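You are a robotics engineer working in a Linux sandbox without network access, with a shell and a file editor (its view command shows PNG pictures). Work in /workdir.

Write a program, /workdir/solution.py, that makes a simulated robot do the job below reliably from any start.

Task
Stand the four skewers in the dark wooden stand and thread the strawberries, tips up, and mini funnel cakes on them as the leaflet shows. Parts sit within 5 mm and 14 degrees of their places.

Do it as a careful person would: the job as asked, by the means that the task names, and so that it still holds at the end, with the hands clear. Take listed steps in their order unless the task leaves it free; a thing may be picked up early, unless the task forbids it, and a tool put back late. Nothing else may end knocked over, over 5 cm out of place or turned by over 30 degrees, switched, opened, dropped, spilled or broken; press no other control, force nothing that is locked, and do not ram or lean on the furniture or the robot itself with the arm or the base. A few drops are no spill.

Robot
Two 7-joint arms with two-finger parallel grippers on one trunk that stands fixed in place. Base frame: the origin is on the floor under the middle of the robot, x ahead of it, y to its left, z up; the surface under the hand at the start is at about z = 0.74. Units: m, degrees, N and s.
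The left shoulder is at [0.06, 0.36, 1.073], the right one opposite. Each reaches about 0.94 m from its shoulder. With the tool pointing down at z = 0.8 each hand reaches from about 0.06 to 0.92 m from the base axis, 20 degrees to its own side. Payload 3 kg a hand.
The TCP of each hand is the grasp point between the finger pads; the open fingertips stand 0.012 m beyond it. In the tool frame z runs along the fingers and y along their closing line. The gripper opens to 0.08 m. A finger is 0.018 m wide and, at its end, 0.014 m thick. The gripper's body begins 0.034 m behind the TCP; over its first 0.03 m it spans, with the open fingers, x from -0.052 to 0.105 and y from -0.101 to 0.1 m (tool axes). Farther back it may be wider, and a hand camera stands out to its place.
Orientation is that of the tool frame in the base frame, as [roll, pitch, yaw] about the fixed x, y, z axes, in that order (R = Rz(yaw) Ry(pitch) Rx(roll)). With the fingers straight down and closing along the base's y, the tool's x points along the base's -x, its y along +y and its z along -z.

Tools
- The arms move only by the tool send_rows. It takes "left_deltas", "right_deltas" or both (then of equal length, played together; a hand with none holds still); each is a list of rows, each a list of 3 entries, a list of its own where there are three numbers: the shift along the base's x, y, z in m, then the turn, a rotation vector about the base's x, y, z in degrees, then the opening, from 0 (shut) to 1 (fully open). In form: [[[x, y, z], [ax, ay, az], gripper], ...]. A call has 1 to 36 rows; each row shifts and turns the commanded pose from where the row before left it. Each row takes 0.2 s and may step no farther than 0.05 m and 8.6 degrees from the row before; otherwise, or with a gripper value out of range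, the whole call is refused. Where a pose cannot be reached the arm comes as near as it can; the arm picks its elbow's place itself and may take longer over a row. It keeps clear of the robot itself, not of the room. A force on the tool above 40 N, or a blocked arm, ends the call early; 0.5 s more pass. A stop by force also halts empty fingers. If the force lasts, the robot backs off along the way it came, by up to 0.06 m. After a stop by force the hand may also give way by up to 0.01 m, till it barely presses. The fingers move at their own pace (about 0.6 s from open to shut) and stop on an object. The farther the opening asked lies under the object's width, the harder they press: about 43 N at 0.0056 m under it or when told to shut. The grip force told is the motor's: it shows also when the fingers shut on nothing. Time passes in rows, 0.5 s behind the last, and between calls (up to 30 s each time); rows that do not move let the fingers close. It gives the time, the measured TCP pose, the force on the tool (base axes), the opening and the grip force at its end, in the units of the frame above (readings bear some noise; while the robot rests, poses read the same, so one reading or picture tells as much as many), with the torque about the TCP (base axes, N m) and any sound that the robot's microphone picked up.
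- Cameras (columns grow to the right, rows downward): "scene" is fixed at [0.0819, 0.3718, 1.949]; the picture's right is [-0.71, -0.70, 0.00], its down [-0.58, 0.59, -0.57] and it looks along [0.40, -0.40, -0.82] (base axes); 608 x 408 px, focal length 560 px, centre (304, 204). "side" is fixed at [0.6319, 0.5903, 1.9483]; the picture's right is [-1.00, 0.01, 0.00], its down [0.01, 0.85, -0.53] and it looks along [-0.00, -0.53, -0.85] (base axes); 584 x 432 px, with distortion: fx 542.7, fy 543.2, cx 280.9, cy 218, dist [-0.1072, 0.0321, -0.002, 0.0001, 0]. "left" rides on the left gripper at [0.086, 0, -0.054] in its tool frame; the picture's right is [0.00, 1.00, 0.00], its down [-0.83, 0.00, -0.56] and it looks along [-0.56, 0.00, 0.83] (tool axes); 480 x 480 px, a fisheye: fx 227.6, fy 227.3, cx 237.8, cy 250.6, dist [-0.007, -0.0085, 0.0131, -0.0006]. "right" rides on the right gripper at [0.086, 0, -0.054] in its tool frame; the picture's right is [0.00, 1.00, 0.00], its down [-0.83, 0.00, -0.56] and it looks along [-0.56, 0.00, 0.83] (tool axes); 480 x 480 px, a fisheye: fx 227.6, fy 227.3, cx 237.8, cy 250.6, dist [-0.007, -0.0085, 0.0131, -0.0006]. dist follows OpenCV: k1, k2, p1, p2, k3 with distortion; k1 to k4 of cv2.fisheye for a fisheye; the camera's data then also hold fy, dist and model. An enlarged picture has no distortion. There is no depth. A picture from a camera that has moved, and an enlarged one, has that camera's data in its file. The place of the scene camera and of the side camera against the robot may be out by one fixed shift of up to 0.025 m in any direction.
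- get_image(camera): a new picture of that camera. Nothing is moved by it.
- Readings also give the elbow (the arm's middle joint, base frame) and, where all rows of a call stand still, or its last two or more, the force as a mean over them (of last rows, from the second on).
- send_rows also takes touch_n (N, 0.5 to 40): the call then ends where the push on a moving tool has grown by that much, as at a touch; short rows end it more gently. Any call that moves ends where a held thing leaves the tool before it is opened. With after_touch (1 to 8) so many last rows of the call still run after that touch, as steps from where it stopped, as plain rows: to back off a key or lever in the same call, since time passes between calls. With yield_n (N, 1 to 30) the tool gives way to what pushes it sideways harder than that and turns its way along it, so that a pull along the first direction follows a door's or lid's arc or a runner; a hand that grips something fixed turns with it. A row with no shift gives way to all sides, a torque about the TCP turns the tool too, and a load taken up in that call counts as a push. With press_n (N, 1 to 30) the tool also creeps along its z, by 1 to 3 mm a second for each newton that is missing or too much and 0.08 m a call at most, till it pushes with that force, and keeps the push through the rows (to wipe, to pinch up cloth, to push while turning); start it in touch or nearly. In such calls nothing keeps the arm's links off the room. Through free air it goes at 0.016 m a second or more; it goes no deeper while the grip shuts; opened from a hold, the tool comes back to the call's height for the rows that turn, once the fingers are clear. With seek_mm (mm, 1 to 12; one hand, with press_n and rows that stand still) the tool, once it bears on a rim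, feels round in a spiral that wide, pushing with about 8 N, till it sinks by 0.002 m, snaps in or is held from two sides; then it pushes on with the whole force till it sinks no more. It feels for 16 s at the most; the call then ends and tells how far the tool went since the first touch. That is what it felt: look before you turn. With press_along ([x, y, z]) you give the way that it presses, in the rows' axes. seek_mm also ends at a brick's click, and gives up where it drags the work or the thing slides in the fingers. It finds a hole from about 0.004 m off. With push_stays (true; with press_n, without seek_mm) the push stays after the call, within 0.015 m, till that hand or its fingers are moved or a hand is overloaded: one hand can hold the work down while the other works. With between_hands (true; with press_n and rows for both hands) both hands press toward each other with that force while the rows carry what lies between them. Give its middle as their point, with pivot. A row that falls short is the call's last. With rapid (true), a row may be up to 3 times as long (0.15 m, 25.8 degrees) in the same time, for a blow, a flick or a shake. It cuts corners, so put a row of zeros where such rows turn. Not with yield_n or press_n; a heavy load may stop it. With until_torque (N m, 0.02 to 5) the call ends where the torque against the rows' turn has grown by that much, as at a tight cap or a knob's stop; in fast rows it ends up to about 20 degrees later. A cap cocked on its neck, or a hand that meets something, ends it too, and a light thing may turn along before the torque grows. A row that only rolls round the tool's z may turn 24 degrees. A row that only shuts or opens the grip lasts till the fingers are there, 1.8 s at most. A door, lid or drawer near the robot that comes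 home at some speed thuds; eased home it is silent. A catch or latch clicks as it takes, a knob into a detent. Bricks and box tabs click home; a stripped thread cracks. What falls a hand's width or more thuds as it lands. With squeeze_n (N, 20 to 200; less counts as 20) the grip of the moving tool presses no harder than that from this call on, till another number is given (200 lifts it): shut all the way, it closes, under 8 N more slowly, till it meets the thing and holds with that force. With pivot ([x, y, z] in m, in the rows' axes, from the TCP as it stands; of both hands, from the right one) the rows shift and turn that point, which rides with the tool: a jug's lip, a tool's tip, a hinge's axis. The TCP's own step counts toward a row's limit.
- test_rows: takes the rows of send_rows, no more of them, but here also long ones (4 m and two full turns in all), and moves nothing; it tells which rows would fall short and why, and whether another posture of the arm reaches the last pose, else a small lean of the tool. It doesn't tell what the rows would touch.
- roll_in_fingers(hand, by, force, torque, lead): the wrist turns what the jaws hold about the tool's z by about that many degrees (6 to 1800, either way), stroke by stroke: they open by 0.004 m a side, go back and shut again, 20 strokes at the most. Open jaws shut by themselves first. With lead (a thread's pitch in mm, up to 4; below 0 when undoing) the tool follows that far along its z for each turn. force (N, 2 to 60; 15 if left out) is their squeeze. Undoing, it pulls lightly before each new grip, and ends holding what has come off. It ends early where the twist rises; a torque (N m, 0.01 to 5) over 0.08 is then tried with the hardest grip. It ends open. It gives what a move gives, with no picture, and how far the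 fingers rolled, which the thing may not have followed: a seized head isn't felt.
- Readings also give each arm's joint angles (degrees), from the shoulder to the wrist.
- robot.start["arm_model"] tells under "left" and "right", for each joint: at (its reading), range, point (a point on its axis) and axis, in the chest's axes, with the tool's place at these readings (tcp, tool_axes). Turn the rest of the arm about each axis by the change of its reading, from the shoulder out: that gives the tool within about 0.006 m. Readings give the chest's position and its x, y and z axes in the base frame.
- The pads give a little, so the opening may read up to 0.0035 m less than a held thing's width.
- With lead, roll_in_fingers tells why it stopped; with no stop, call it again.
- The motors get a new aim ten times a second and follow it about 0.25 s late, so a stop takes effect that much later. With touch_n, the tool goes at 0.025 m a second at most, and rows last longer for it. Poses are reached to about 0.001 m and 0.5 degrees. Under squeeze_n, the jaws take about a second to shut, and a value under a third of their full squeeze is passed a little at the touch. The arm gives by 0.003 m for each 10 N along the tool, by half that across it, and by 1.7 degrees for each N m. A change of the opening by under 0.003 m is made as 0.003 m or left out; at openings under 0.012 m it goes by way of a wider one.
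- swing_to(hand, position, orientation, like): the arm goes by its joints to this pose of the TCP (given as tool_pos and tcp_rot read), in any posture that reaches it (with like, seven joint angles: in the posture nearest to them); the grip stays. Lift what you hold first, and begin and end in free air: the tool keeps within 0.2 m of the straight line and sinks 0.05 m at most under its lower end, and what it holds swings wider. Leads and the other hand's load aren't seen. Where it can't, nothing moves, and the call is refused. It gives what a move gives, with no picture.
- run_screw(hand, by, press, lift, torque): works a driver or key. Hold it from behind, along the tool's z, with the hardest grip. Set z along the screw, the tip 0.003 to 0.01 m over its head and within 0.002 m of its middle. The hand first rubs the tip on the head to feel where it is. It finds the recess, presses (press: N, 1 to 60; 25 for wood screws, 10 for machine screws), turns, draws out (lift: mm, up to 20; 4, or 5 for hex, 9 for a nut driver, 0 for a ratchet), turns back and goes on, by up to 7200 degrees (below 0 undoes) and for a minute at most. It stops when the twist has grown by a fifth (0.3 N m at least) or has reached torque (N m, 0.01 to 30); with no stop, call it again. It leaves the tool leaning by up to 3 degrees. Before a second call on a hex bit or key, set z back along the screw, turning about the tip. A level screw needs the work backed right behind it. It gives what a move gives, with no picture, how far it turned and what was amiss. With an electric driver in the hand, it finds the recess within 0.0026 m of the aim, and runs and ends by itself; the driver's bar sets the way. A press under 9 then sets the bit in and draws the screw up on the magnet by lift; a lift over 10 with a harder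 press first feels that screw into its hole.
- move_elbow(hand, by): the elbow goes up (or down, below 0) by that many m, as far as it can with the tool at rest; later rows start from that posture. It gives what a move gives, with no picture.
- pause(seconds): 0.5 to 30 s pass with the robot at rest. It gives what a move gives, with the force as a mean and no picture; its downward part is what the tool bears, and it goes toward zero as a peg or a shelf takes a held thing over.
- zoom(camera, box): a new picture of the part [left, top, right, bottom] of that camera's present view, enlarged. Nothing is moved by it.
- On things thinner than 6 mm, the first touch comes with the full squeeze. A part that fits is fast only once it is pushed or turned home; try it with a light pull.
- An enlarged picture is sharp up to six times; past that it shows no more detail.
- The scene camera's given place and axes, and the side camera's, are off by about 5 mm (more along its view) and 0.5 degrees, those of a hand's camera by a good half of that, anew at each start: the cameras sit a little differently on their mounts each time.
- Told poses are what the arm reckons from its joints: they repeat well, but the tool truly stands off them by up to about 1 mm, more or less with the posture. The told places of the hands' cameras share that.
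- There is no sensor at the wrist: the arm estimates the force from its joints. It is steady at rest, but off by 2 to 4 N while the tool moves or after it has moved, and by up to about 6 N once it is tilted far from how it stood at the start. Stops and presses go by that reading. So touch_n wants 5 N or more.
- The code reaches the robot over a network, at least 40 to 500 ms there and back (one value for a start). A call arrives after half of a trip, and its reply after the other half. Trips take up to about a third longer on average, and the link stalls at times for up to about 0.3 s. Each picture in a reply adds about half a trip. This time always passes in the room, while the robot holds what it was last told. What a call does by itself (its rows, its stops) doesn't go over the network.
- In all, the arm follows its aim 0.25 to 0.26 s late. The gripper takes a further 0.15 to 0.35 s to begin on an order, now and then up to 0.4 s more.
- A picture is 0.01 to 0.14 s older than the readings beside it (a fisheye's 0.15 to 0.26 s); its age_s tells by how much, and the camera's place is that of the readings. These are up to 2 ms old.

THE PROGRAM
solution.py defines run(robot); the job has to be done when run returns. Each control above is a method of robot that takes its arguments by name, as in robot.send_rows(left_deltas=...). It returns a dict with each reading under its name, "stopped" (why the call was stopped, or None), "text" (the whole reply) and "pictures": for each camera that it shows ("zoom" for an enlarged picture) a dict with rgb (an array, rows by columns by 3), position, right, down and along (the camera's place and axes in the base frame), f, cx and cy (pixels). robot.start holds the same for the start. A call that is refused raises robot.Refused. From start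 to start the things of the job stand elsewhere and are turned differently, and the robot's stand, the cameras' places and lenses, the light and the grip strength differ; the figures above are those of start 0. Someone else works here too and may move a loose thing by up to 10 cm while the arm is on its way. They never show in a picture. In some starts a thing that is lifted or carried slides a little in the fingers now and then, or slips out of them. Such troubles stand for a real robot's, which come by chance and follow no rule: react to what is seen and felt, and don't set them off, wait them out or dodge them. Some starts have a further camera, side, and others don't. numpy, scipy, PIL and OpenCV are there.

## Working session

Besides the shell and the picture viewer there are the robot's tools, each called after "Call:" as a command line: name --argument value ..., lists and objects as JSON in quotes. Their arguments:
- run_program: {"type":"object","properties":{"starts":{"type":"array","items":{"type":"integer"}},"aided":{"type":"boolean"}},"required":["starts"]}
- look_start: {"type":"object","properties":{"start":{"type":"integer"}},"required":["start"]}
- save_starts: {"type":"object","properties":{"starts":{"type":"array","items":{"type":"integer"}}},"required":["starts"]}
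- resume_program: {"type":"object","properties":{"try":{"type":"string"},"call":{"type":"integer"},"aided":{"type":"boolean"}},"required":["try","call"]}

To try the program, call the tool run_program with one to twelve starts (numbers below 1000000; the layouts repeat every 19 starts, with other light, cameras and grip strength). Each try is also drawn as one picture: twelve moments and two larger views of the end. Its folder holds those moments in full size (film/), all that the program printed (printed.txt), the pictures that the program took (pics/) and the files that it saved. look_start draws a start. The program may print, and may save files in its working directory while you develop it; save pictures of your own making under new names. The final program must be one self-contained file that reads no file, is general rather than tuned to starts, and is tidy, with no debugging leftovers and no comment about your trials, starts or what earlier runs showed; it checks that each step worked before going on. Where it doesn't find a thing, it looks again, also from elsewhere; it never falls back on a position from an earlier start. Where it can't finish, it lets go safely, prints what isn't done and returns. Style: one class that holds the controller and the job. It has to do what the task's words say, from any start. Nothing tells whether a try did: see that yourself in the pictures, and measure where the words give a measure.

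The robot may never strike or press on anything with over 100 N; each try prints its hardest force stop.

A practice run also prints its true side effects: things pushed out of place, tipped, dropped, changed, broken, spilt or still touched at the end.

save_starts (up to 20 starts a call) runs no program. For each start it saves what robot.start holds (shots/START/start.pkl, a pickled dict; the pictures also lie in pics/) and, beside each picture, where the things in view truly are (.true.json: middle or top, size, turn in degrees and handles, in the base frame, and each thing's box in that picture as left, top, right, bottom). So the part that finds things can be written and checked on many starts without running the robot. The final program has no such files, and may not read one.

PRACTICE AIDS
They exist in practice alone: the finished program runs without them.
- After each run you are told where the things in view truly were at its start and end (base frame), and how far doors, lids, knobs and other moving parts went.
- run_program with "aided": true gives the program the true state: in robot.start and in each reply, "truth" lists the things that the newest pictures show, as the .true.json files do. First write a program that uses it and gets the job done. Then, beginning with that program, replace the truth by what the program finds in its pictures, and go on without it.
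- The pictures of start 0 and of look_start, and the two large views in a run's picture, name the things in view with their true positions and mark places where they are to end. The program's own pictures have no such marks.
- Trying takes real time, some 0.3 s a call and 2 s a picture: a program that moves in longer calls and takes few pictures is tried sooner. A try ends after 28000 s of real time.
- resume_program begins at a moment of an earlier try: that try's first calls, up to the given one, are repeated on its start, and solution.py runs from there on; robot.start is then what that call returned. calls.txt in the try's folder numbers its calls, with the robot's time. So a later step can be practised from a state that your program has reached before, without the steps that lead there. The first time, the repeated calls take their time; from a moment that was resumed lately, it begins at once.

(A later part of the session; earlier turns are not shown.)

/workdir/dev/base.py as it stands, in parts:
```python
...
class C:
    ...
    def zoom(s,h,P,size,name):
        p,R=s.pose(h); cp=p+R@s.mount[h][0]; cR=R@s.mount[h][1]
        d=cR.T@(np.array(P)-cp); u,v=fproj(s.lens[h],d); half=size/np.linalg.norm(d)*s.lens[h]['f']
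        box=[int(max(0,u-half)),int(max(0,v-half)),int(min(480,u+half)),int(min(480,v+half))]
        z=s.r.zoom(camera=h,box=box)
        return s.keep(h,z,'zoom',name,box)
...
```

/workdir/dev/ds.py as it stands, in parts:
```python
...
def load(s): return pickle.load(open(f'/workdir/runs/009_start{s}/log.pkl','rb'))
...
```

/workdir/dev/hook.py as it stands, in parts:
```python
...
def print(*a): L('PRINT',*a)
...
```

```bash
cd /workdir; sed -n 231,520p src/c_job.py
```

```text
        self.fence = np.where(leaflet, TABLE + 0.02 + 4 * behind, 0) + 2.0 * (
            (behind > 0.1) | (np.abs(aside) > self.board.half[1] + 0.22))
        self.ground = ground.astype(np.float32)

    def heights(self, without=(), fenced=True):
        """The height of everything on the work place, seen from above."""
        heights = np.maximum(self.ground, self.fence, dtype=np.float32) if fenced else self.ground.copy()
        for thing in self.loose + self.holders + sum(self.stacks, []):
            if not any(thing is other for other in without):
                raise_to(heights, thing)
        return heights

    def widened(self, without=()):
        """The heights with everything widened by each of the hand's margins, and by the forearm's radius."""
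        heights = self.heights(without)
        return Record(hand=[cv2.dilate(heights, disc(margin / CELL)) for margin in MARGINS],
                      arm=cv2.dilate(heights, disc(FOREARM_RADIUS / CELL)))

    def viewpoints(self, hand, spot):
        """Three free places from which a hand sees a spot from well apart."""
        level = 0.97 if spot[2] > 0.8 else 0.93
        places = spot * [1, 1, 0] + np.array([[x, y, level] for x in np.arange(-0.12, 0.05, 0.02)
                                              for y in np.arange(-0.14, 0.15, 0.02)])
        costs = room_costs(self.widened(), places, np.array([DOWN] * len(places)), FULL_WIDTH)
        costs[spare_reach(hand, places) < 0.015] = np.inf
        sight = (spot - places) @ DOWN
        costs += 1.0 * (np.abs(sight[:, 0]) > 0.6 * sight[:, 2])
        if not np.isfinite(costs).any():
            return []
        chosen = [places[np.argmin(costs + 30 * np.linalg.norm(places[:, :2] - spot[:2] - wanted, axis=1))]
                  for wanted in ([-0.03, 0.11], [0.03, 0], [-0.03, -0.11])]
        return chosen if abs(hand.aim[0][1] - chosen[0][1]) < abs(hand.aim[0][1] - chosen[2][1]) else chosen[::-1]

    def inspect(self, thing, wide=False):
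        """Three close views of a part, and if asked for a wider one with each."""
        centre = middle(thing)
        hand = max(self.hands, key=lambda h: min(spare_reach(h, np.r_[centre[:2], 0.93]), 0.04)
                   + 0.001 * (h.name == "right") + 0.002 * (np.linalg.norm(h.aim[0] - h.rest) > 0.01))
        views, wider = [], []
        hand.width = FULL_WIDTH
        if self.twisted(hand):
            self.park(hand)
        for place in self.viewpoints(hand, centre):
            self.travel(hand, place)
            views.append(self.look(hand, bodies(thing), 0.04 if fallen(thing) else 0.022))
            if wide:
                wider.append(self.look(hand, [centre], 0.12))
        return views, wider

    def measure(self, thing):
        """Find a loose part's pose, and enter any food that has come to lie near it."""
        views, wider = map(self.without_stacks, self.inspect(thing, wide=True))
        centre = middle(thing)[:2]
        near = [f for f in self.spot(thing.kind, views, lies(thing))
                if np.linalg.norm(middle(f)[:2] - centre) < (0.05 if fallen(thing) else 0.025)]
        found = self.best_fit(near[0] if near else thing, views)
        if found.match < (0.3 if thing.kind == "skewer" and not lies(thing) else 0.4) + 0.12 * (not near):
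            raise Trouble(f"the {thing.kind} is not clearly where it was seen")
        vars(thing).update(vars(found))
        for other in self.spot("berry", wider) + self.spot("cake", wider):
            if other.match > 0.5 and np.linalg.norm(other.at[:2] - centre) < 0.1 and self.is_new(other):
                self.loose.append(other)

    def merit(self, thing):
        """A fitted part's match, less a charge for reaching into what it should rest on."""
        points = np.vstack(bodies(thing))
        return thing.match - 30 * max(self.level(points).min() - points[:, 2].min() - 0.004, 0)

    def rested(self, skewer):
        """A lying skewer with its collar and its tip lifted out of what they rest on."""
        collar, tip = (along(skewer, height) for height in (COLLAR_TOP, LENGTH["skewer"]))
        for point, radius in ((collar, 0.0135), (tip, 0.0012)):
            point[2] = max(point[2], min(self.level(point), BOARD) + radius)
        skewer.axis = unit(tip - collar)
        skewer.at = collar - COLLAR_TOP * skewer.axis
        return skewer

    def best_fit(self, rough, views):
        """Fit a part to the views whichever way it leans; one that sits flat is set exactly upright."""
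        kind, half = rough.kind, LENGTH[rough.kind] / 2
        if fallen(rough):
            return self.rested(fit_lying_skewer(rough, views))
        if kind == "skewer":
            return fit(rough, views, (3, 2, 1.5, 1), shift=[3, 3, 1], lean=0.5, girth=0.001, pivot=FOOT)
        axes = [UP, -UP] + [turn([0, 0, heading]) @ turn([0, tilt, 0]) @ UP for heading in range(0, 360, 45)
                            for tilt in ((30, 105) if kind == "berry" else (20, 55))]
        level = self.level(middle(rough))
        centre = np.r_[middle(rough)[:2], (max(BOARD, level) + level) / 2 + half]
        found = max((fit(centred(kind, centre, a), views, (7, 5, 3, 2)) for a in axes
                     if kind == "berry" or a[2] > 0), key=self.merit)
        found = fit(found, views, (2, 1.5, 1.5))
        centre = middle(found)
        level = self.level(centre)
        if angle(found.axis, UP) < 11 and abs(centre[2] - half - level) < 0.0025:
            flat = part(kind, np.r_[centre[:2], level], UP, found.girth)
            return fit(flat, views, (2, 1.5), shift=[5, 5, 0.02], lean=0.02)
        return found

    def see_held(self, hand, also=(), resting=False):
        """Find the held part between the fingers. Returns the view, and how far the part has moved and turned."""
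        held, kind = hand.held, hand.held.kind
        thing = out_of_tool(held, *self.pose(hand))
        solids = np.vstack(bodies(thing))
        view = self.look(hand, [solids, solids - 0.015 * UP, *also], 0.008 if not also else 0.012)
        close = Record(**{**vars(view), "at": MOUNT_AT + hand.offset, "axes": MOUNT_AXES, "close": True})
        pivot = -held.at @ held.axis if kind == "skewer" else 0.01

        def attempt(slide, tilt):
            axis = turn([0, tilt, 0]) @ held.axis
            guess = part(kind, along(held, pivot) - axis * pivot - slide * UP @ view.tool, axis, held.girth)
            found = fit(guess, [close], (4, 3, 2, 1.5, 1), shift=[2, 0.4, 0.3 if resting else 1.5], lean=[1, 2.5],
                        girth=0.01 if resting else 0.001, pivot=pivot)
            return found.match - (0.06 if kind == "skewer" else 0.15) * bool(slide or tilt), found

        tries = [attempt(0, 0)]
        if not resting and kind == "skewer":
            tries += [attempt(slide * MM, tilt) for slide in range(0, 25, 4) for tilt in (-5, 0, 5)]
        elif not resting and tries[0][0] < HELD_MATCH[kind] + 0.05:
            tries += [attempt(slide * MM, tilt) for slide in range(-4, 13, 4) for tilt in (-20, 0, 20)]
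            tries += [attempt(0, tilt) for tilt in range(36, 325, 12) if kind == "berry"]
        match, found = max(tries, key=lambda t: t[0])
        if match < HELD_MATCH[kind]:
            raise Trouble(f"the {kind} is not seen between the fingers")
        hand.held = found
        return view, view.tool @ (middle(found) - middle(held)), angle(found.axis, held.axis)

    def next_on(self, kind, index):
        """The next part at a hole of the stand, as it sits when it is home."""
        if kind == "skewer":
            return part(kind, self.holes[index] - FOOT * UP)
        below = self.stacks[index][-1]
        return part(kind, along(below, COLLAR_TOP if below.kind == "skewer" else LENGTH[below.kind]))

    def confirm(self, kind, index):
        """Look whether the next part at a hole of the stand is home, and enter it if it is."""
        home = self.next_on(kind, index)
        self.stacks[index].append(home)
        try:
            views, _ = self.inspect(home)
        finally:
            self.stacks[index].pop()
        found = fit(home, views, (4, 3, 2, 1.5), shift=2, lean=3, girth=0.001 if kind == "skewer" else 0.02)
        if found.match < 0.32 or np.linalg.norm(middle(found) - middle(home)) > 0.005:
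            raise Trouble(f"no {kind} is seen at place {index + 1}")
        self.stacks[index].append(home)

    # ----- Planning -----

    def grasps(self, hand, thing, widened):
        """The free ways for a hand to take a part, cheapest first."""
        options = []
        for height, axes, backs, cost, key in holds(thing):
            for back in backs if axes[2, 2] < -0.3 else ():
                place = along(thing, height) - back * MM * axes[:, 2]
                options.append(Record(hand=hand, place=place, axes=axes, key=(height, key, back),
                                      cost=cost + 0.35 * (back - backs[0]) + 2 * abs(axes[2, 1]),
                                      held=into_tool(thing, place, axes)))
        return ranked(hand, options, widened, thing.kind)

    def seat(self, held, index):
        """Where a held part's lower end is when it is let go at a hole of the stand."""
        if held.kind == "skewer":
            return self.holes[index] - FOOT * UP
        tip = along(self.stacks[index][0], LENGTH["skewer"])
        return tip - UP * (0.028 - held.at @ held.axis)

    def seatings(self, hand, held, index, widened):
        """The free ways to bring a held part to its place in the stand, cheapest first."""
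        options = []
        for yaw in range(0, 360, 10):
            axes = tool_axes(yaw, pitch_of(held))
            options.append(Record(place=self.seat(held, index) - axes @ held.at, axes=axes, cost=0))
        return ranked(hand, options, widened, held.kind, 70 if held.kind == "skewer" else 33, slanted=False)

    def free_spots(self, hand, kind, index, without=()):
        """Roomy level spots that this hand reaches, and also the hand that is to take the part on from there."""
        heights = self.heights(without)
        places = np.dstack([GRID, heights])

        def distance(free):
            return cv2.distanceTransform(np.uint8(free), cv2.DIST_L2, 3) * CELL

        level = distance(np.abs(heights - BOARD) < MM) + distance(np.abs(heights - TABLE) < MM)
        room = np.minimum(distance(heights < BOARD + MM), distance(heights < STAND + 0.005) - 0.05)
        second, size = max(self.hands, key=lambda h: spare_reach(h, self.holes[index] + 0.2 * UP)), 0.028
        if kind == "skewer":
            second, size = self.left, 0.072
        spare = np.minimum(*(spare_reach(h, places) for h in (hand, second)))
        score = np.minimum(room, 0.07) + np.minimum(spare, 0.05) - 0.03 * (heights < BOARD - MM)
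        score -= 0.04 * np.linalg.norm(GRID - self.stand.middle, axis=2)
        score *= (level > size) & (room > 0.025) & (spare > 0.025) & (outside(self.board, GRID) < size + 0.032)
        return [(places[cells(place)], 30 * (0.12 - value)) for place, value in peaks(score, 0.005, 0.04)[:8]]

    def settings(self, hand, held, spots, widened, pitches):
        """The free ways to set a held part down on one of the spots, cheapest first; pitches maps to their costs."""
        options = []
        for pitch, extra in pitches.items():
            for yaw in range(0, 360, 15):
                axes = tool_axes(yaw, pitch)
                thing = out_of_tool(held, np.zeros(3), axes)
                lowest = min(solid[:, 2].min() for solid in bodies(thing))
                for spot, cost in spots:
                    place = spot - np.r_[middle(thing)[:2], lowest - 0.0015]
                    options.append(Record(place=place, axes=axes, cost=cost + extra, spot=spot, axis=thing.axis))
        return ranked(hand, options, widened, held.kind)

    def standings(self, hand, held, spots, widened):
        """The free ways to set a held part down so near upright that it settles that way."""
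        upright, leeway = pitch_of(held), 0 if held.kind == "skewer" else 36
        pitches = {p: 0.15 * abs(upright - p) for p in (upright, *range(-45, 46, 5))
                   if abs(p) < 48 and p * upright >= 0 and 0 <= abs(upright) - abs(p) <= leeway}
        return self.settings(hand, held, spots, widened, pitches)

    def layings(self, hand, held, spots, widened):
        """The free ways to lay a held part down so that it can be taken anew.

        Food is then taken steeply from its tip's side; a skewer is taken by the left hand, to be handed over.
        """
        second, tilt, slant = (self.left, 97, 0) if held.kind == "skewer" else (hand, 105, 45)
        pitch = min(range(-20, 41, 5), key=lambda p: abs(angle(tool_axes(0, p) @ held.axis, UP) - tilt) + 0.5 * abs(p))
        sequels = []
        for end in self.settings(hand, held, spots, widened, {pitch: 0}):
            axes = tool_axes(heading_of(end.axis), slant)
            sequels.append(Record(place=end.spot + 0.021 * UP, axes=axes, cost=end.cost, end=end))
        return [sequel.end for sequel in ranked(second, sequels, widened, held.kind)]

    def handings(self, hand, held):
        """The way to hand a skewer over, if the left hand has it near its collar with the tip away from the camera."""
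        able = hand is self.left and -111 < pitch_of(held) < -79 and -held.at @ held.axis < 0.07
        return [Record(cost=0)] * bool(able)

    def plan(self, thing, index):
        """The best grasp of a part and where it goes: to the stand, or else upright or lying to a free spot."""
        widened = self.widened([thing])
        at_hole = self.widened([thing, *self.stacks[index]])
        best = {}
        for hand in self.hands:
            for grasp in self.grasps(hand, thing, widened):
                best.setdefault((hand.name, grasp.key), grasp)
        grasps = sorted(best.values(), key=lambda g: g.cost)
        for ways in (None, self.standings, self.layings):
            plans = []
            spots = {hand.name: self.free_spots(hand, thing.kind, index, [thing]) for hand in self.hands if ways}
            for grasp in grasps:
                if len(plans) > 5 or plans and grasp.cost > plans[0].grasp.cost + 2:
                    break
                if endwise(grasp.held) and ways != self.layings:
                    continue
                if ways:
                    ends = ways(grasp.hand, grasp.held, spots[grasp.hand.name], widened)
                elif fallen(thing):
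                    ends = self.handings(grasp.hand, grasp.held)
                else:
                    ends = self.seatings(grasp.hand, grasp.held, index, at_hole)
                plans += [Record(grasp=grasp, direct=ways is None, end=end) for end in ends[:1]]
            if plans:
                return min(plans, key=lambda p: p.grasp.cost + p.end.cost)
        raise Trouble(f"there is no free way to take the {thing.kind}")

    # ----- Handling -----

    def grip(self, hand, kind, thickness=0.006):
        """Shut the fingers on a skewer, or close in on soft food a millimetre at a time until they just bear on it."""
        if kind == "skewer":
            self.set_width(hand, 0.0)
            if not -0.003 < self.opening(hand) - thickness < 0.002:
                raise Trouble("the fingers did not get the skewer")
            return
        widest, narrowest, enough = FEEL[kind]
        self.set_width(hand, widest + 0.008)
        above = self.opening(hand) - 0.004
        self.set_width(hand, above)
        touched = False
        while above > narrowest + 0.004:
            # The smallest move is 3 mm, so each step is 4 mm in and 3 mm out. The reading is coarse, hence the mean.
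            above = (above + self.opening(hand)) / 2
            self.set_width(hand, above - 0.004 + SHORT_OF)
            force = self.grip_force(hand)
            if force > enough or touched and force > FIRST_TOUCH:
                return
            touched = force > FIRST_TOUCH
            above += force / FINGER_STIFFNESS - MM
            self.set_width(hand, above + SHORT_OF)
        raise Trouble(f"the fingers did not find the {kind}")

    def hold(self, hand, thing):
        """Enter a part as held; the fingers have drawn it to their middle."""
        held = into_tool(thing, *self.pose(hand))
        if endwise(held):
            held.at[1] -= along(held, ENDWISE_GRASP[held.kind][0])[1]
```

```bash
cd /workdir; sed -n 521,760p src/c_job.py; cat dev/hook.py
```

```text
        else:
            held = part(held.kind, held.at * [1, 0, 1], held.axis * [1, 0, 1], held.girth)
        hand.held = held

    def pick(self, thing, grasp):
        """Take a part, with a last look just above it."""
        hand, kind = grasp.hand, thing.kind
        back = -grasp.axes[:, 2] * 0.04
        hand.width = OPEN_WIDTH[kind] if kind != "skewer" else 0.05
        self.travel(hand, grasp.place + back, grasp.axes)
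        view = self.look(hand, bodies(thing), 0.014)
        seen = fit(thing, [view], (4, 3, 2, 1.5, 1), shift=[3, 3, 0.1], lean=0.3, girth=0.01)
        if seen.match < 0.35 or np.linalg.norm(seen.at - thing.at) > 0.004:
            raise Trouble(f"the {kind} has moved")
        place = grasp.place + middle(seen) - middle(thing)
        lag = hand.aim[0] - view.tcp
        hand.width = OPEN_WIDTH[kind]
        self.move(hand, [(place + lag + back, grasp.axes)])
        if self.move(hand, [(place + lag, grasp.axes)], 0.004, touch_n=6):
            raise Trouble(f"the hand touched something on its way to the {kind}")
        self.grip(hand, kind, COLLAR_TOP - FOOT if endwise(grasp.held) else 0.006)
        self.loose = [other for other in self.loose if other is not thing]
        if kind == "skewer" and seen.axis[2] > 0.9:
            self.holders.append(part("holder", seen.at))
        self.hold(hand, seen)
        self.see_held(hand, resting=True)
        self.shift(hand, UP * (0.05 if kind == "skewer" else 0.03), 0.01)
        self.check_hold(hand)

    def check_hold(self, hand, also=()):
        """A view of the held part, and whether it sits as before. Food that has slid far has to be taken anew."""
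        view, moved, turned = self.see_held(hand, also)
        if hand.held.kind != "skewer" and (np.linalg.norm(moved) > 0.004 or turned > 7):
            raise Trouble(f"the {hand.held.kind} has slid in the fingers")
        return view, np.linalg.norm(moved) < 0.004 and turned < 2

    def let_go(self, hand, slanted=False):
        """Open the fingers and draw the hand away."""
        width = OPEN_WIDTH[hand.held.kind] if hand.held else min(self.opening(hand) + 0.01, FULL_WIDTH)
        for _ in range(2):
            self.set_width(hand, width)
        hand.held = None
        self.shift(hand, -0.03 * hand.aim[1][:, 2] * slanted + UP * (0.02 if slanted else 0.05))

    def set_down(self, hand, end):
        """Put the held part on a free spot; returns it as it should lie there."""
        self.travel(hand, end.place + 0.03 * UP, end.axes)
        self.shift(hand, hand.aim[0] - self.pose(hand)[0] - 0.03 * UP, 0.004, touch_n=6)
        thing = out_of_tool(hand.held, *self.pose(hand))
        self.loose.append(thing)
        self.let_go(hand, slanted=True)
        return thing

    def hand_over(self):
        """Pass the skewer that the left hand holds crosswise to the right hand, which takes it along its shaft."""
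        giver, taker = self.left, self.right
        self.travel(giver, MEETING, tool_axes(-90, pitch_of(giver.held) + 45))
        self.see_held(giver)
        skewer = out_of_tool(giver.held, *self.pose(giver))
        place, axes = along(skewer, STANDING_GRASP["skewer"]), turn(lean_to(UP, skewer.axis)) @ tool_axes(90)
        taker.width = OPEN_WIDTH["skewer"]
        self.move(taker, [(place + 0.06 * skewer.axis, axes)])
        try:
            if self.move(taker, [(place, axes)], 0.004, touch_n=8):
                raise Trouble("the right hand touched something on its way to the skewer")
            self.grip(taker, "skewer")
        except Trouble:
            self.let_go(taker, slanted=True)
            raise
        self.hold(taker, skewer)
        self.let_go(giver, slanted=True)
        self.see_held(taker)

    def hover(self, hand, index, target, gap):
        """Hold the part upright, a gap above a target at the stand. Returns a view of both, and the pose to end in."""
        widened = self.widened(self.stacks[index])
        for _ in range(3):
            ends = self.seatings(hand, hand.held, index, widened)
            if not ends:
                raise Trouble(f"there is no free way to bring the {hand.held.kind} to the stand")
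            end = ends[0]
            self.travel(hand, end.place + UP * (target[2] + gap - self.seat(hand.held, index)[2]), end.axes)
            view, steady = self.check_hold(hand, [target])
            if steady:
                return view, end
        raise Trouble(f"the {hand.held.kind} doesn't keep still in the fingers")

    def stand_skewer(self, hand, index):
        """Put the held skewer's foot into a hole of the stand."""
        view, _ = self.hover(hand, index, self.holes[index], 0.03)
        hole = fit(part("hole", self.holes[index]), [view], (5, 3, 2, 1, 1), shift=[5, 5, 0.02], lean=0.02, girth=0.1)
        if hole.match < 0.3:
            raise Trouble("the hole is not seen clearly")
        above = hand.aim[0] + hole.at + 0.004 * UP - out_of_tool(hand.held, view.tcp, view.tool).at
        for miss in np.array([(0, 0), (1, 0), (-1, 0), (0, 1), (0, -1), (1, 1), (-1, -1), (1, -1), (-1, 1)]) * 0.0017:
            self.move(hand, [(above + np.r_[miss, 0], hand.aim[1])], 0.004, touch_n=8)
            start = self.pose(hand)[0][2]
            self.shift(hand, -UP * (FOOT + 0.007), 0.003, touch_n=6)
            if start - self.pose(hand)[0][2] > FOOT - 0.002:
                break
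            self.shift(hand, UP * (above[2] - hand.aim[0][2]), 0.01)
        else:
            raise Trouble("the skewer did not go into its hole")
        self.holes[index] = hole.at + np.r_[miss, 0]
        self.let_go(hand)

    def thread(self, hand, index):
        """Lower the held food over a skewer's tip and let it slide home."""
        skewer, kind = self.stacks[index][0], hand.held.kind
        tip = along(skewer, LENGTH["skewer"])
        view, end = self.hover(hand, index, tip, 0.042)
        piece = out_of_tool(hand.held, view.tcp, view.tool)
        hide(view.free, view, bodies(piece)[0], 6)
        seen = fit(skewer, [view], (4, 3, 2, 1, 1), shift=[2, 2, 0.1], lean=0.05, girth=0.001,
                   shape=[[(100, 3)] + SHAPE["skewer"][0][1:]])
        if seen.match > 0.3:
            tip = along(seen, LENGTH["skewer"])
        self.shift(hand, tip + 0.008 * UP - along(piece, 0.004), 0.01)
        touched = self.shift(hand, -0.013 * UP, 0.003, touch_n=6)
        _, moved, turned = self.see_held(hand)
        if touched or moved[2] > 0.004 or turned > 8:
            raise Trouble(f"the {kind} did not go over the tip")
        self.shift(hand, UP * (end.place[2] - self.pose(hand)[0][2]), 0.003, touch_n=6)
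        self.let_go(hand)

    def choose(self, kind, index):
        """The loose part of a kind that suits this hole best; a fallen skewer comes first, as it may be in the way."""
        things = [thing for thing in self.loose if thing.kind == kind]
        if not things:
            raise Trouble(f"no loose {kind} was found")
        over = self.holes[index] + 0.2 * UP

        def cost(thing):
            able = [spare_reach(hand, middle(thing)) > 0.015 for hand in self.hands]
            direct = any(can and spare_reach(hand, over) > 0.015 for hand, can in zip(self.hands, able))
            unsure = max(SURE - thing.match, 0) * (kind == "skewer")
            return (np.linalg.norm(thing.at - over) - direct + 0.5 * able[0] * direct - 1.8 * fallen(thing)
                    + 2 * self.doubt(thing) + 15 * unsure)
        return min(things, key=cost)

    def bring(self, kind, index):
        """Get a part of this kind to a hole of the stand, by way of free spots where one grasp won't do."""
        thing = self.choose(kind, index)
        for _ in range(5):
            self.setbacks.append(middle(thing)[:2])
            self.measure(thing)
            plan = self.plan(thing, index)
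            hand = plan.grasp.hand
            self.pick(thing, plan.grasp)
            self.setbacks.pop()
            if plan.direct:
                if fallen(thing):
                    self.hand_over()
                    hand = self.right
                return (self.stand_skewer if kind == "skewer" else self.thread)(hand, index)
            thing = self.set_down(hand, plan.end)
        raise Trouble(f"the {kind} could not be made ready")

    def still_holds(self, hand):
        if hand.held.kind == "skewer":
            return self.opening(hand) > 0.0015
        try:
            self.see_held(hand)
            return True
        except Trouble:
            return self.grip_force(hand) > FIRST_TOUCH

    def empty(self, hand, index, persist):
        """Put down what a hand still holds, or persist in standing its skewer, and bring the hand up clear."""
        if hand.held and self.still_holds(hand):
            kind = hand.held.kind
            if persist and kind == "skewer" and hand.held.axis[2] < -0.5:
                return self.stand_skewer(hand, index)
            spots, widened = self.free_spots(hand, kind, index), self.widened()
            ends = not endwise(hand.held) and self.standings(hand, hand.held, spots, widened)
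            ends = ends or self.layings(hand, hand.held, spots, widened)
            ends = ends or self.settings(hand, hand.held, spots, widened, {0: 0})
            if not ends:
                raise Trouble(f"there is no free spot for the {kind}")
            self.set_down(hand, ends[0])
        elif hand.held or hand.aim[0][2] < 0.92:
            self.let_go(hand, slanted=hand.aim[0][2] < 0.83)

    # ----- The job -----

    def worked(self, step, *arguments):
        """Do a step; if it fails, say why."""
        try:
            step(*arguments)
            return True
        except (Trouble, self.robot.Refused) as trouble:
            print(f"Setback: {trouble}")
            return False

    def look_round(self, count=0):
        """Survey the work place, from other places with each count."""
        places = np.roll(SURVEY_PLACES, -count, axis=0)
        if not any(self.worked(self.survey, *place) for place in places):
            raise Trouble("the work place could not be looked over")

    def place(self, kind, index):
        """Do one step of the leaflet, again and again with a new look round, until it is seen to be done."""
        for count in range(10):
            if not self.worked(self.bring, kind, index):
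                for hand in self.hands:
                    if not any(self.worked(self.empty, hand, index, attempt < 2) for attempt in range(4)):
                        raise Trouble(f"the {hand.name} hand could not be cleared")
            if self.worked(self.confirm, kind, index):
                return
            self.look_round(count)
            if self.worked(self.confirm, kind, index):
                return
        raise Trouble(f"the {kind} did not get to place {index + 1}")

    def withdraw(self, hand):
        """Lower what a hand still holds until it rests, let go, and park the hand."""
        if hand.held:
            self.worked(lambda: self.shift(hand, UP * (TABLE - hand.aim[0][2]), 0.004, touch_n=6))
            self.worked(self.let_go, hand)
        self.worked(self.park, hand)

    def run(self):
        steps = (("skewer",) * 4,) + LAYERS
        try:
            for kinds in steps:
                self.look_round()
                for index, kind in enumerate(kinds):
                    self.place(kind, index)
        except Trouble as trouble:
            print(f"Stopped: {trouble}")
        for hand in self.hands:
            self.withdraw(hand)
        for index, stack in enumerate(self.stacks):
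            missing = [kinds[index] for kinds in steps[len(stack):]]
            if missing:
                print(f"Not done at place {index + 1} from the left: {', '.join(missing)}")


def run(robot):
    SkewerJob(robot).run()


# ===== development logging =====
import time as _time, pickle as _pickle, traceback as _tb, builtins as _b
np.set_printoptions(precision=1,suppress=True,linewidth=200)
_LOG=open('log.txt','w'); _S=Record(job=None,n=0,keep=[],tag='',truth=None,t0=_time.time())
def L(*a): _b.print('%6.1f'%(_S.job.reading['t'] if _S.job else 0),*a,file=_LOG,flush=True)
def print(*a): L('PRINT',*a)
def _d(t):
    if t is None: return 'None'
    return f"{t.kind}{t.at*1000} ax{np.degrees(t.axis)} g{t.girth:.3f} m{t.match:.2f}"
def _true(t):
    T=[x for x in _S.truth or [] if t.kind in x['name']]
    if not T: return ''
    x=min(T,key=lambda x:np.linalg.norm(x['centre']-middle(t))); return f" err{(middle(t)-x['centre'])*1000} tilt {x['tilt']}"
class _Robot:
    def __init__(s,r): s.r=r; s.start=r.start; s.Refused=r.Refused
    def __getattr__(s,n):
        f=getattr(s.r,n)
        def g(**k):
            o=f(**k)
            if o.get('truth'): _S.truth=o['truth']
            x=[l for l in o['text'].split('\n') if l and not l.startswith(('t:','left_','right_','chest','right joints','left joints','stopped'))] if n!='zoom' else []
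            if n!='zoom' and any(2.6<o.get(h+'_grip_force',0) and o[h+'_grip_width']>0.02 for h in ('left','right')): L('   !HARD',n,[(o[h+'_grip_force'],o[h+'_grip_width']) for h in ('left','right')])
            if o.get('stopped') or x: L('   !',n,o.get('stopped'),x)
            return o
        return g
_mv=make_view
def make_view(picture,*a):
    v=_mv(picture,*a); _S.n+=1; v.id=_S.n
    _S.keep.append(dict(id=v.id,tag=_S.tag,args=[np.array(x) for x in a],truth=_S.truth,pic={k:(cv2.imencode('.jpg',x,[1,95,cv2.IMWRITE_JPEG_SAMPLING_FACTOR,cv2.IMWRITE_JPEG_SAMPLING_FACTOR_444])[1] if k=='rgb' else x) for k,x in picture.items()},fits=[]))
    v.rec=_S.keep[-1]; return v
_fit=fit; _Q=[0]
def fit(guess,views,*a,**k):
    r=_fit(guess,views,*a,**k)
    if not views: return r
    if views[0].close: _S.hf.append((r,views[0]))
    elif not (a and a[0][0]==7) and not _Q[0]:
        for v in views: v.rec['fits'].append((dict(vars(guess)),dict(vars(r)),a,k,[w.id for w in views]))
        L('    fit',[v.id for v in views],_d(r),'moved',(middle(r)-middle(guess))*1000,_true(r))
    return r
_sp=SkewerJob.spot
def _spot(s,*a,**k):
    _Q[0]=1; r=_sp(s,*a,**k); _Q[0]=0; return r
_fl=fit_lying_skewer
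def fit_lying_skewer(rough,views):
    q=_Q[0]; _Q[0]=1; r=_fl(rough,views); _Q[0]=q
    for v in views: v.rec['fits'].append((dict(vars(rough)),dict(vars(r)),(),{},[w.id for w in views]))
    L('    lying fit',[v.id for v in views],_d(r),_true(r)); return r
SkewerJob.spot=_spot
_sh=SkewerJob.see_held
def _see(s,h,*a,**k):
    old=h.held; _S.hf=[]
    try: return _sh(s,h,*a,**k)
    finally:
        v=_S.hf[0][1]; r=h.held if h.held is not old else max((x[0] for x in _S.hf),key=lambda x:x.match)
        G,W=out_of_tool(old,v.tcp,v.tool),out_of_tool(r,v.tcp,v.tool); W.match=r.match
        v.rec['fits'].append((dict(vars(G)),dict(vars(W)),(),dict(pivot=0),[v.id]))
        L('  held',v.id,_d(r),'first %.2f'%_S.hf[0][0].match,'d',(middle(r)-middle(old))*1000,'gf',s.reading[h.name+'_grip_force'],'w',s.opening(h),_true(W))
SkewerJob.see_held=_see
def _wrap(name,after=None,before=None):
    f=getattr(SkewerJob,name)
    def g(s,*a,**k):
        old=_S.tag
        if before: _S.tag=name; L(name,before(s,*a,**k))
        r=f(s,*a,**k); _S.tag=old
        if after: L('  '+name,after(s,r,*a,**k))
        return r
    setattr(SkewerJob,name,g)
def _p(h,o):
    if not hasattr(o,'place'): return 'HANDOVER'
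    l,y,_=lean_and_yaw(h,o.place,o.axes); return f"{o.place*1000} yaw {y:.0f} lean {l[:2]} c{o.cost:.1f}"
_wrap('survey',lambda s,r,*a:' '.join('%s%.0f,%.0f:%.2f'%('L' if fallen(t) else t.kind[0],*middle(t)[:2]*1000,t.match) for t in s.loose)+f" holes {s.holes.mean(0)*1000} {[h.offset*1000 for h in s.hands]}",lambda s,*a:'')
_wrap('bring',None,lambda s,*a:f"========== {a} real {_time.time()-_S.t0:.0f}")
_wrap('measure',None,lambda s,t:_d(t))
_wrap('plan',lambda s,r,*a:f"{r.grasp.hand.name} {r.grasp.key} {_p(r.grasp.hand,r.grasp)} -> {'stand' if r.direct else 'spot tilt %.0f'%angle(r.end.axis,UP)} {_p(r.grasp.hand,r.end)} j {np.array(s.reading[r.grasp.hand.name+'_joint angles']).round()}")
_wrap('confirm',lambda s,r,*a:'OK',lambda s,*a:'')
for _n in ('pick','set_down','stand_skewer','thread','let_go','empty','hand_over'): _wrap(_n,None,lambda s,*a,**k:'')
_sw=SkewerJob.set_width; _W=[]
def _set_width(s,h,*w,**k):
    old=h.width; r=_sw(s,h,*w,**k); _W.append('%.1f/%.1f:%.1f'%(w[-1]*1000,s.opening(h)*1000,r) if w[-1]!=old else '%.1f'%r); return r
SkewerJob.set_width=_set_width
_wrap('grip',lambda s,r,*a:f"{len(_W)} "+' '.join(_W[-14:]),lambda s,h,k,*a:(_W.clear(),s.pose(h)[0]*1000,s.reading[h.name+'_force'])[1:])
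_mvv=SkewerJob.move
def _move(s,h,wp,*a,**k):
    try: return _mvv(s,h,wp,*a,**k)
    except Trouble as e:
        L('MOVEFAIL',h.name,wp[-1][0]*1000,lean_and_yaw(h,*wp[-1]),'at',h.aim[0]*1000,lean_and_yaw(h,*h.aim),s.reading[h.name+'_joint angles'] if h.name+'_joint angles' in s.reading else '',s.reading[h.name+'_force'],s.reading['text'][-700:].replace('\n',' ; ')); raise
SkewerJob.move=_move
def run(robot):
    try:
        _S.job=SkewerJob(_Robot(robot)); _S.job.run()
    except BaseException: L('CRASH',_tb.format_exc()); _b.print('crash')
    L('end real',_time.time()-_S.t0)
    _pickle.dump(_S.keep,open('views.pkl','wb'))
```

```bash
cd /workdir; ls shots | tr '\n' ' '; ls shots/0 shots/0/pics 2>/dev/null; python3 - <<'E'
import json,glob
f=sorted(glob.glob('shots/0/pics/*.true.json'))
print(f)
d=json.load(open(f[0]))
print(json.dumps(d)[:2500])
E
```

```text
0 1 10 11 12 13 14 15 16 17 18 2 3 4 5 6 7 8 9 shots/0:
pics
start.pkl

shots/0/pics:
000_left.json
000_left.png
000_left.true.json
000_right.json
000_right.png
000_right.true.json
000_scene.json
000_scene.png
000_scene.true.json
000_side.json
000_side.png
000_side.true.json
['shots/0/pics/000_left.true.json', 'shots/0/pics/000_right.true.json', 'shots/0/pics/000_scene.true.json', 'shots/0/pics/000_side.true.json']
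{"time_s": 0.0, "things": [{"name": "bamboo skewer", "centre": [0.6, -0.075, 0.818], "size": [0.027, 0.027, 0.132], "yaw": -90.0, "tilt": 0, "foot_top_z": [0.752, 0.884], "box": [76, 179, 114, 210]}, {"name": "cored strawberry", "centre": [0.533, 0.02, 0.763], "size": [0.038, 0.036, 0.034], "yaw": -136.0, "tilt": 25, "foot_top_z": [0.736, 0.789], "box": [137, 135, 161, 158]}, {"name": "mini funnel cake", "centre": [0.516, -0.332, 0.748], "size": [0.052, 0.052, 0.016], "yaw": -105.0, "tilt": 0, "foot_top_z": [0.74, 0.756], "box": [19, 150, 40, 177]}, {"name": "cored strawberry", "centre": [0.621, 0.041, 0.769], "size": [0.038, 0.036, 0.034], "yaw": 99.0, "tilt": 0, "foot_top_z": [0.752, 0.786], "box": [154, 178, 174, 200]}, {"name": "bamboo skewer", "centre": [0.6, -0.145, 0.818], "size": [0.027, 0.027, 0.132], "yaw": -90.0, "tilt": 0, "foot_top_z": [0.752, 0.884], "box": [49, 183, 87, 214]}, {"name": "mini funnel cake", "centre": [0.588, -0.445, 0.76], "size": [0.052, 0.052, 0.016], "yaw": -175.0, "tilt": 0, "foot_top_z": [0.752, 0.768], "box": [3, 187, 19, 209]}, {"name": "cored strawberry", "centre": [0.64, 0.246, 0.769], "size": [0.038, 0.036, 0.034], "yaw": -172.0, "tilt": 0, "foot_top_z": [0.752, 0.786], "box": [260, 185, 282, 208]}, {"name": "mini funnel cake", "centre": [0.652, -0.533, 0.76], "size": [0.052, 0.052, 0.016], "yaw": -157.0, "tilt": 0, "foot_top_z": [0.752, 0.768], "box": [-2, 212, 10, 230]}, {"name": "bamboo skewer", "centre": [0.6, -0.215, 0.818], "size": [0.027, 0.027, 0.132], "yaw": -90.0, "tilt": 0, "foot_top_z": [0.752, 0.884], "box": [27, 187, 64, 217]}, {"name": "mini funnel cake", "centre": [0.666, -0.423, 0.76], "size": [0.052, 0.052, 0.016], "yaw": 102.0, "tilt": 0, "foot_top_z": [0.752, 0.768], "box": [16, 213, 31, 232]}, {"name": "cored strawberry",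 "centre": [0.842, 0.081, 0.769], "size": [0.038, 0.036, 0.034], "yaw": 72.0, "tilt": 0, "foot_top_z": [0.752, 0.786], "box": [187, 270, 203, 288]}, {"name": "mini funnel cake", "centre": [0.843, -0.496, 0.76], "size": [0.052, 0.052, 0.016], "yaw": -36.0, "tilt": 0, "foot_top_z": [0.752, 0.768], "box": [27, 264, 39, 278]}, {"name": "bamboo skewer", "centre": [0.6, -0.285, 0.818], "size": [0.027, 0.027, 0.132], "yaw": -90.0, "tilt": 0, "foot_top_z": [0.752, 0.884], "box": [10, 191, 46, 220]}, {"name": "cored strawberry", "centre": [0.683, 0.046, 0.769], "size": [0.038, 0.036, 0.034], "yaw": -7.0, "tilt": 0, "foot_top_z": [0.752, 0.786], "box": [161, 208, 180, 228]}, {"name": "mini
```

```bash
cd /workdir; grep -n "Trouble" src/*.py | wc -l; grep -n "Trouble" dev/*.py; awk 'length>120 {print FILENAME": "FNR": "length}' src/*.py; cat dev/e41.py
```

```text
29
dev/e10.py:36:        except (Trouble,IndexError) as e:
dev/e11.py:20:        except (Trouble,IndexError) as e:
dev/e13.py:26:            except (Trouble,IndexError) as e: L('skip',e)
dev/e40.py:14:        except Trouble as e: L('skip',e)
dev/e41.py:23:    except Trouble as e: print('Stopped',e)
dev/expbase.py:14:        except (Trouble,ValueError) as e: L('skip',e)
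dev/hook.py:87:    except Trouble as e:
dev/t13.py:28:        except Trouble as e: out+=' NONE'; break
dev/t20.py:15:            except Trouble: o='NONE'
dev/t23.py:8:        except Trouble: c=None
dev/t24.py:38:            except RuntimeError if 'Trouble' not in globals() else Trouble: o+=' | NONE g%d'%sum(len(j.grasps(h,th,j.widened([th]))) for h in j.hands)
dev/t5.py:20:        except Trouble as e: out+=' NONE'; break
dev/x1.py:29:        except Trouble as e: L('EXP',e); s.let_go(g.hand,True)
src/a_head.py: 55: 123
src/a_head.py: 134: 121
src/b_plan.py: 117: 121
src/b_plan.py: 172: 122
src/c_job.py: 94: 121

# experiment: lose skewers on the way to the stand, then finish the skewer stage
_st=SkewerJob.stand_skewer
def _stand(s,hand,index):
    rng=s.rng
    if index in s.drops:
        s.drops.remove(index)
        end=s.seatings(hand,hand.held,index,s.widened())[0]; goal=end.place+UP*0.06; f=rng.uniform(0.1,1.0)
        a=(np.r_[hand.aim[0][:2],goal[2]],hand.aim[1])
        way=between(hand,a,(goal,end.axes),0.004); pl,ax=way[int(f*(len(way)-1))]
        s.move(hand,[a,(pl+np.r_[0,rng.uniform(-.02,.02),0],turn([0,0,rng.uniform(0,360)])@np.eye(3)@np.eye(3)@ax if 0 else turn(np.r_[rng.normal(0,6,2),0])@ax)])
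        hand.width=0.03; held=hand.held; hand.held=None; s.shift(hand,np.r_[rng.uniform(-.01,.01,2),0.0],0.004); s.set_width(hand,0.03); s.shift(hand,UP*0.03); s.set_width(hand,0.0); hand.held=held
        L('DROPPED at',s.pose(hand)[0]*1000)
        s.robot.pause(seconds=1.0)
    return _st(s,hand,index)
SkewerJob.stand_skewer=_stand
def _run(s):
    s.rng=np.random.default_rng(int(abs(s.hands[0].aim[0]).sum()*1e5+abs(s.hands[1].aim[0]).sum()*1e6+s.hands[0].lens['position'][0]*1e8))
    s.drops=list(s.rng.choice(4,2,replace=False)); L('drops',s.drops)
    try:
        s.look_round()
        for i in range(4): s.place('skewer',i)
    except Trouble as e: print('Stopped',e)
    for h in s.hands: s.withdraw(h)
SkewerJob.run=_run
```

```bash
cd /workdir; python3 - <<'E'
import json,glob,cv2,numpy as np
names=set()
for f in glob.glob('shots/*/pics/*.true.json'):
    for t in json.load(open(f))['things']: names.add(t['name'])
print(names)
for s in range(19):
    out=[]
    for f in sorted(glob.glob(f'shots/{s}/pics/*.true.json')):
        for t in json.load(open(f))['things']:
            if 'leaf' in t['name'] or 'sheet' in t['name'] or 'card' in t['name']: out.append((f.split('_')[-1][:5],t['box'],t['centre'],t['size']))
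    print(s,out[:4])
E
ls runs | tr '\n' ' ' | tail -c 1500; ls runs/041_start85/pics | head -20
```

```text
{'cored strawberry', 'mini funnel cake', 'bamboo skewer'}
0 []
1 []
2 []
3 []
4 []
5 []
6 []
7 []
8 []
9 []
10 []
11 []
12 []
13 []
14 []
15 []
16 []
17 []
18 []
_start0 007_start0 008_start3 008_start6 009_start19 009_start21 009_start22 009_start26 009_start27 009_start28 009_start30 009_start33 009_start35 010_start0 010_start2 010_start3 010_start8 011_start3 011_start8 012_start3 013_start0 013_start3 013_start8 014_start0 014_start2 014_start3 014_start8 015_start38 015_start40 015_start41 015_start45 015_start46 015_start52 016_start40 017_start40 018_start40 019_start40 020_start40 021_start40 022_start38 022_start4 022_start41 022_start46 022_start5 022_start52 023_start4 023_start41 023_start45 023_start46 023_start5 023_start52 024_start41 025_start41 026_start41 027_start41 028_start41 029_start41 030_start41 031_start46 032_start38 032_start40 032_start41 033_start38 033_start40 033_start41 034_start41 034_start52 035_start45 036_start57 036_start58 036_start60 036_start63 036_start64 036_start65 036_start66 036_start67 037_start64 037_start68 037_start69 037_start70 037_start71 037_start72 037_start73 037_start74 037_start75 037_start78 037_start80 037_start81 038_start57 038_start58 038_start63 038_start65 038_start66 038_start67 038_start68 038_start69 038_start70 038_start72 039_start0 039_start2 039_start26 039_start28 039_start3 039_start30 039_start4 039_start5 039_start6 039_start8 040_start26 040_start28 040_start3 040_start33 040_start35 040_start4 040_start6 040_start8 041_start64 041_start66 041_start82 041_start83 041_start84 041_start85 041_start86 041_start87 041_start88 041_start89 041_start90 041_start91 000_left.json
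000_left.png
000_right.json
000_right.png
000_scene.json
000_scene.png
000_side.json
000_side.png
005_zoom.json
005_zoom.png
006_zoom.json
006_zoom.png
008_zoom.json
008_zoom.png
009_zoom.json
009_zoom.png
011_zoom.json
011_zoom.png
012_zoom.json
012_zoom.png
```

```bash
cd /workdir; python3 - <<'E'
import json,glob,cv2,numpy as np,re,os
# one run per layout; rectify the leaflet from the right hand's third survey picture
best={}
for d in sorted(glob.glob('runs/0[34]*_start*')):
    s=int(d.split('start')[1]); 
    if os.path.exists(d+'/log.txt') and 'holes' in open(d+'/log.txt').read(): best[s%19]=d
print(sorted(best))
tiles=[]
for k in range(19):
    if k not in best: tiles.append(np.zeros((200,300,3),np.uint8)); continue
    d=best[k]
    m=re.search(r'holes \[\s*([-\d.]+)\s+([-\d.]+)',open(d+'/log.txt').read()); hx,hy=float(m[1])/1e3,float(m[2])/1e3
    zs=sorted(glob.glob(d+'/pics/*zoom.json'))[:12]
    cand=[]
    for z in zs:
        c=json.load(open(z))
        if c['f']<600 if 'f' in c else True: cand.append((abs(c['position'][1]-hy),z,c))
    _,z,c=min(cand,key=lambda t:t[0])
    im=cv2.imread(z.replace('.json','.png'))
    A=np.array([c['right'],c['down'],c['along']]).T
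    Y,Z=np.meshgrid(np.linspace(hy+0.2,hy-0.2,300),np.linspace(0.98,0.74,200))
    P=np.dstack([np.full_like(Y,hx+0.19)+(Z-0.74)*0.25,Y,Z]); D=(P-c['position'])@A
    px=D[...,:2]/D[...,2:]*c['f']+[c['cx'],c['cy']]
    t=cv2.remap(im,px[...,0].astype('f4'),px[...,1].astype('f4'),cv2.INTER_LINEAR)
    cv2.putText(t,str(k),(3,18),0,0.6,(0,0,255),2); tiles.append(t)
tiles.append(np.zeros((200,300,3),np.uint8))
cv2.imwrite('tmp/a.png',np.vstack([np.hstack(tiles[i:i+4]) for i in range(0,20,4)]))
E
```

```text
[0, 1, 2, 3, 4, 5, 6, 7, 8, 9, 10, 11, 12, 13, 14, 15, 16, 17, 18]
```

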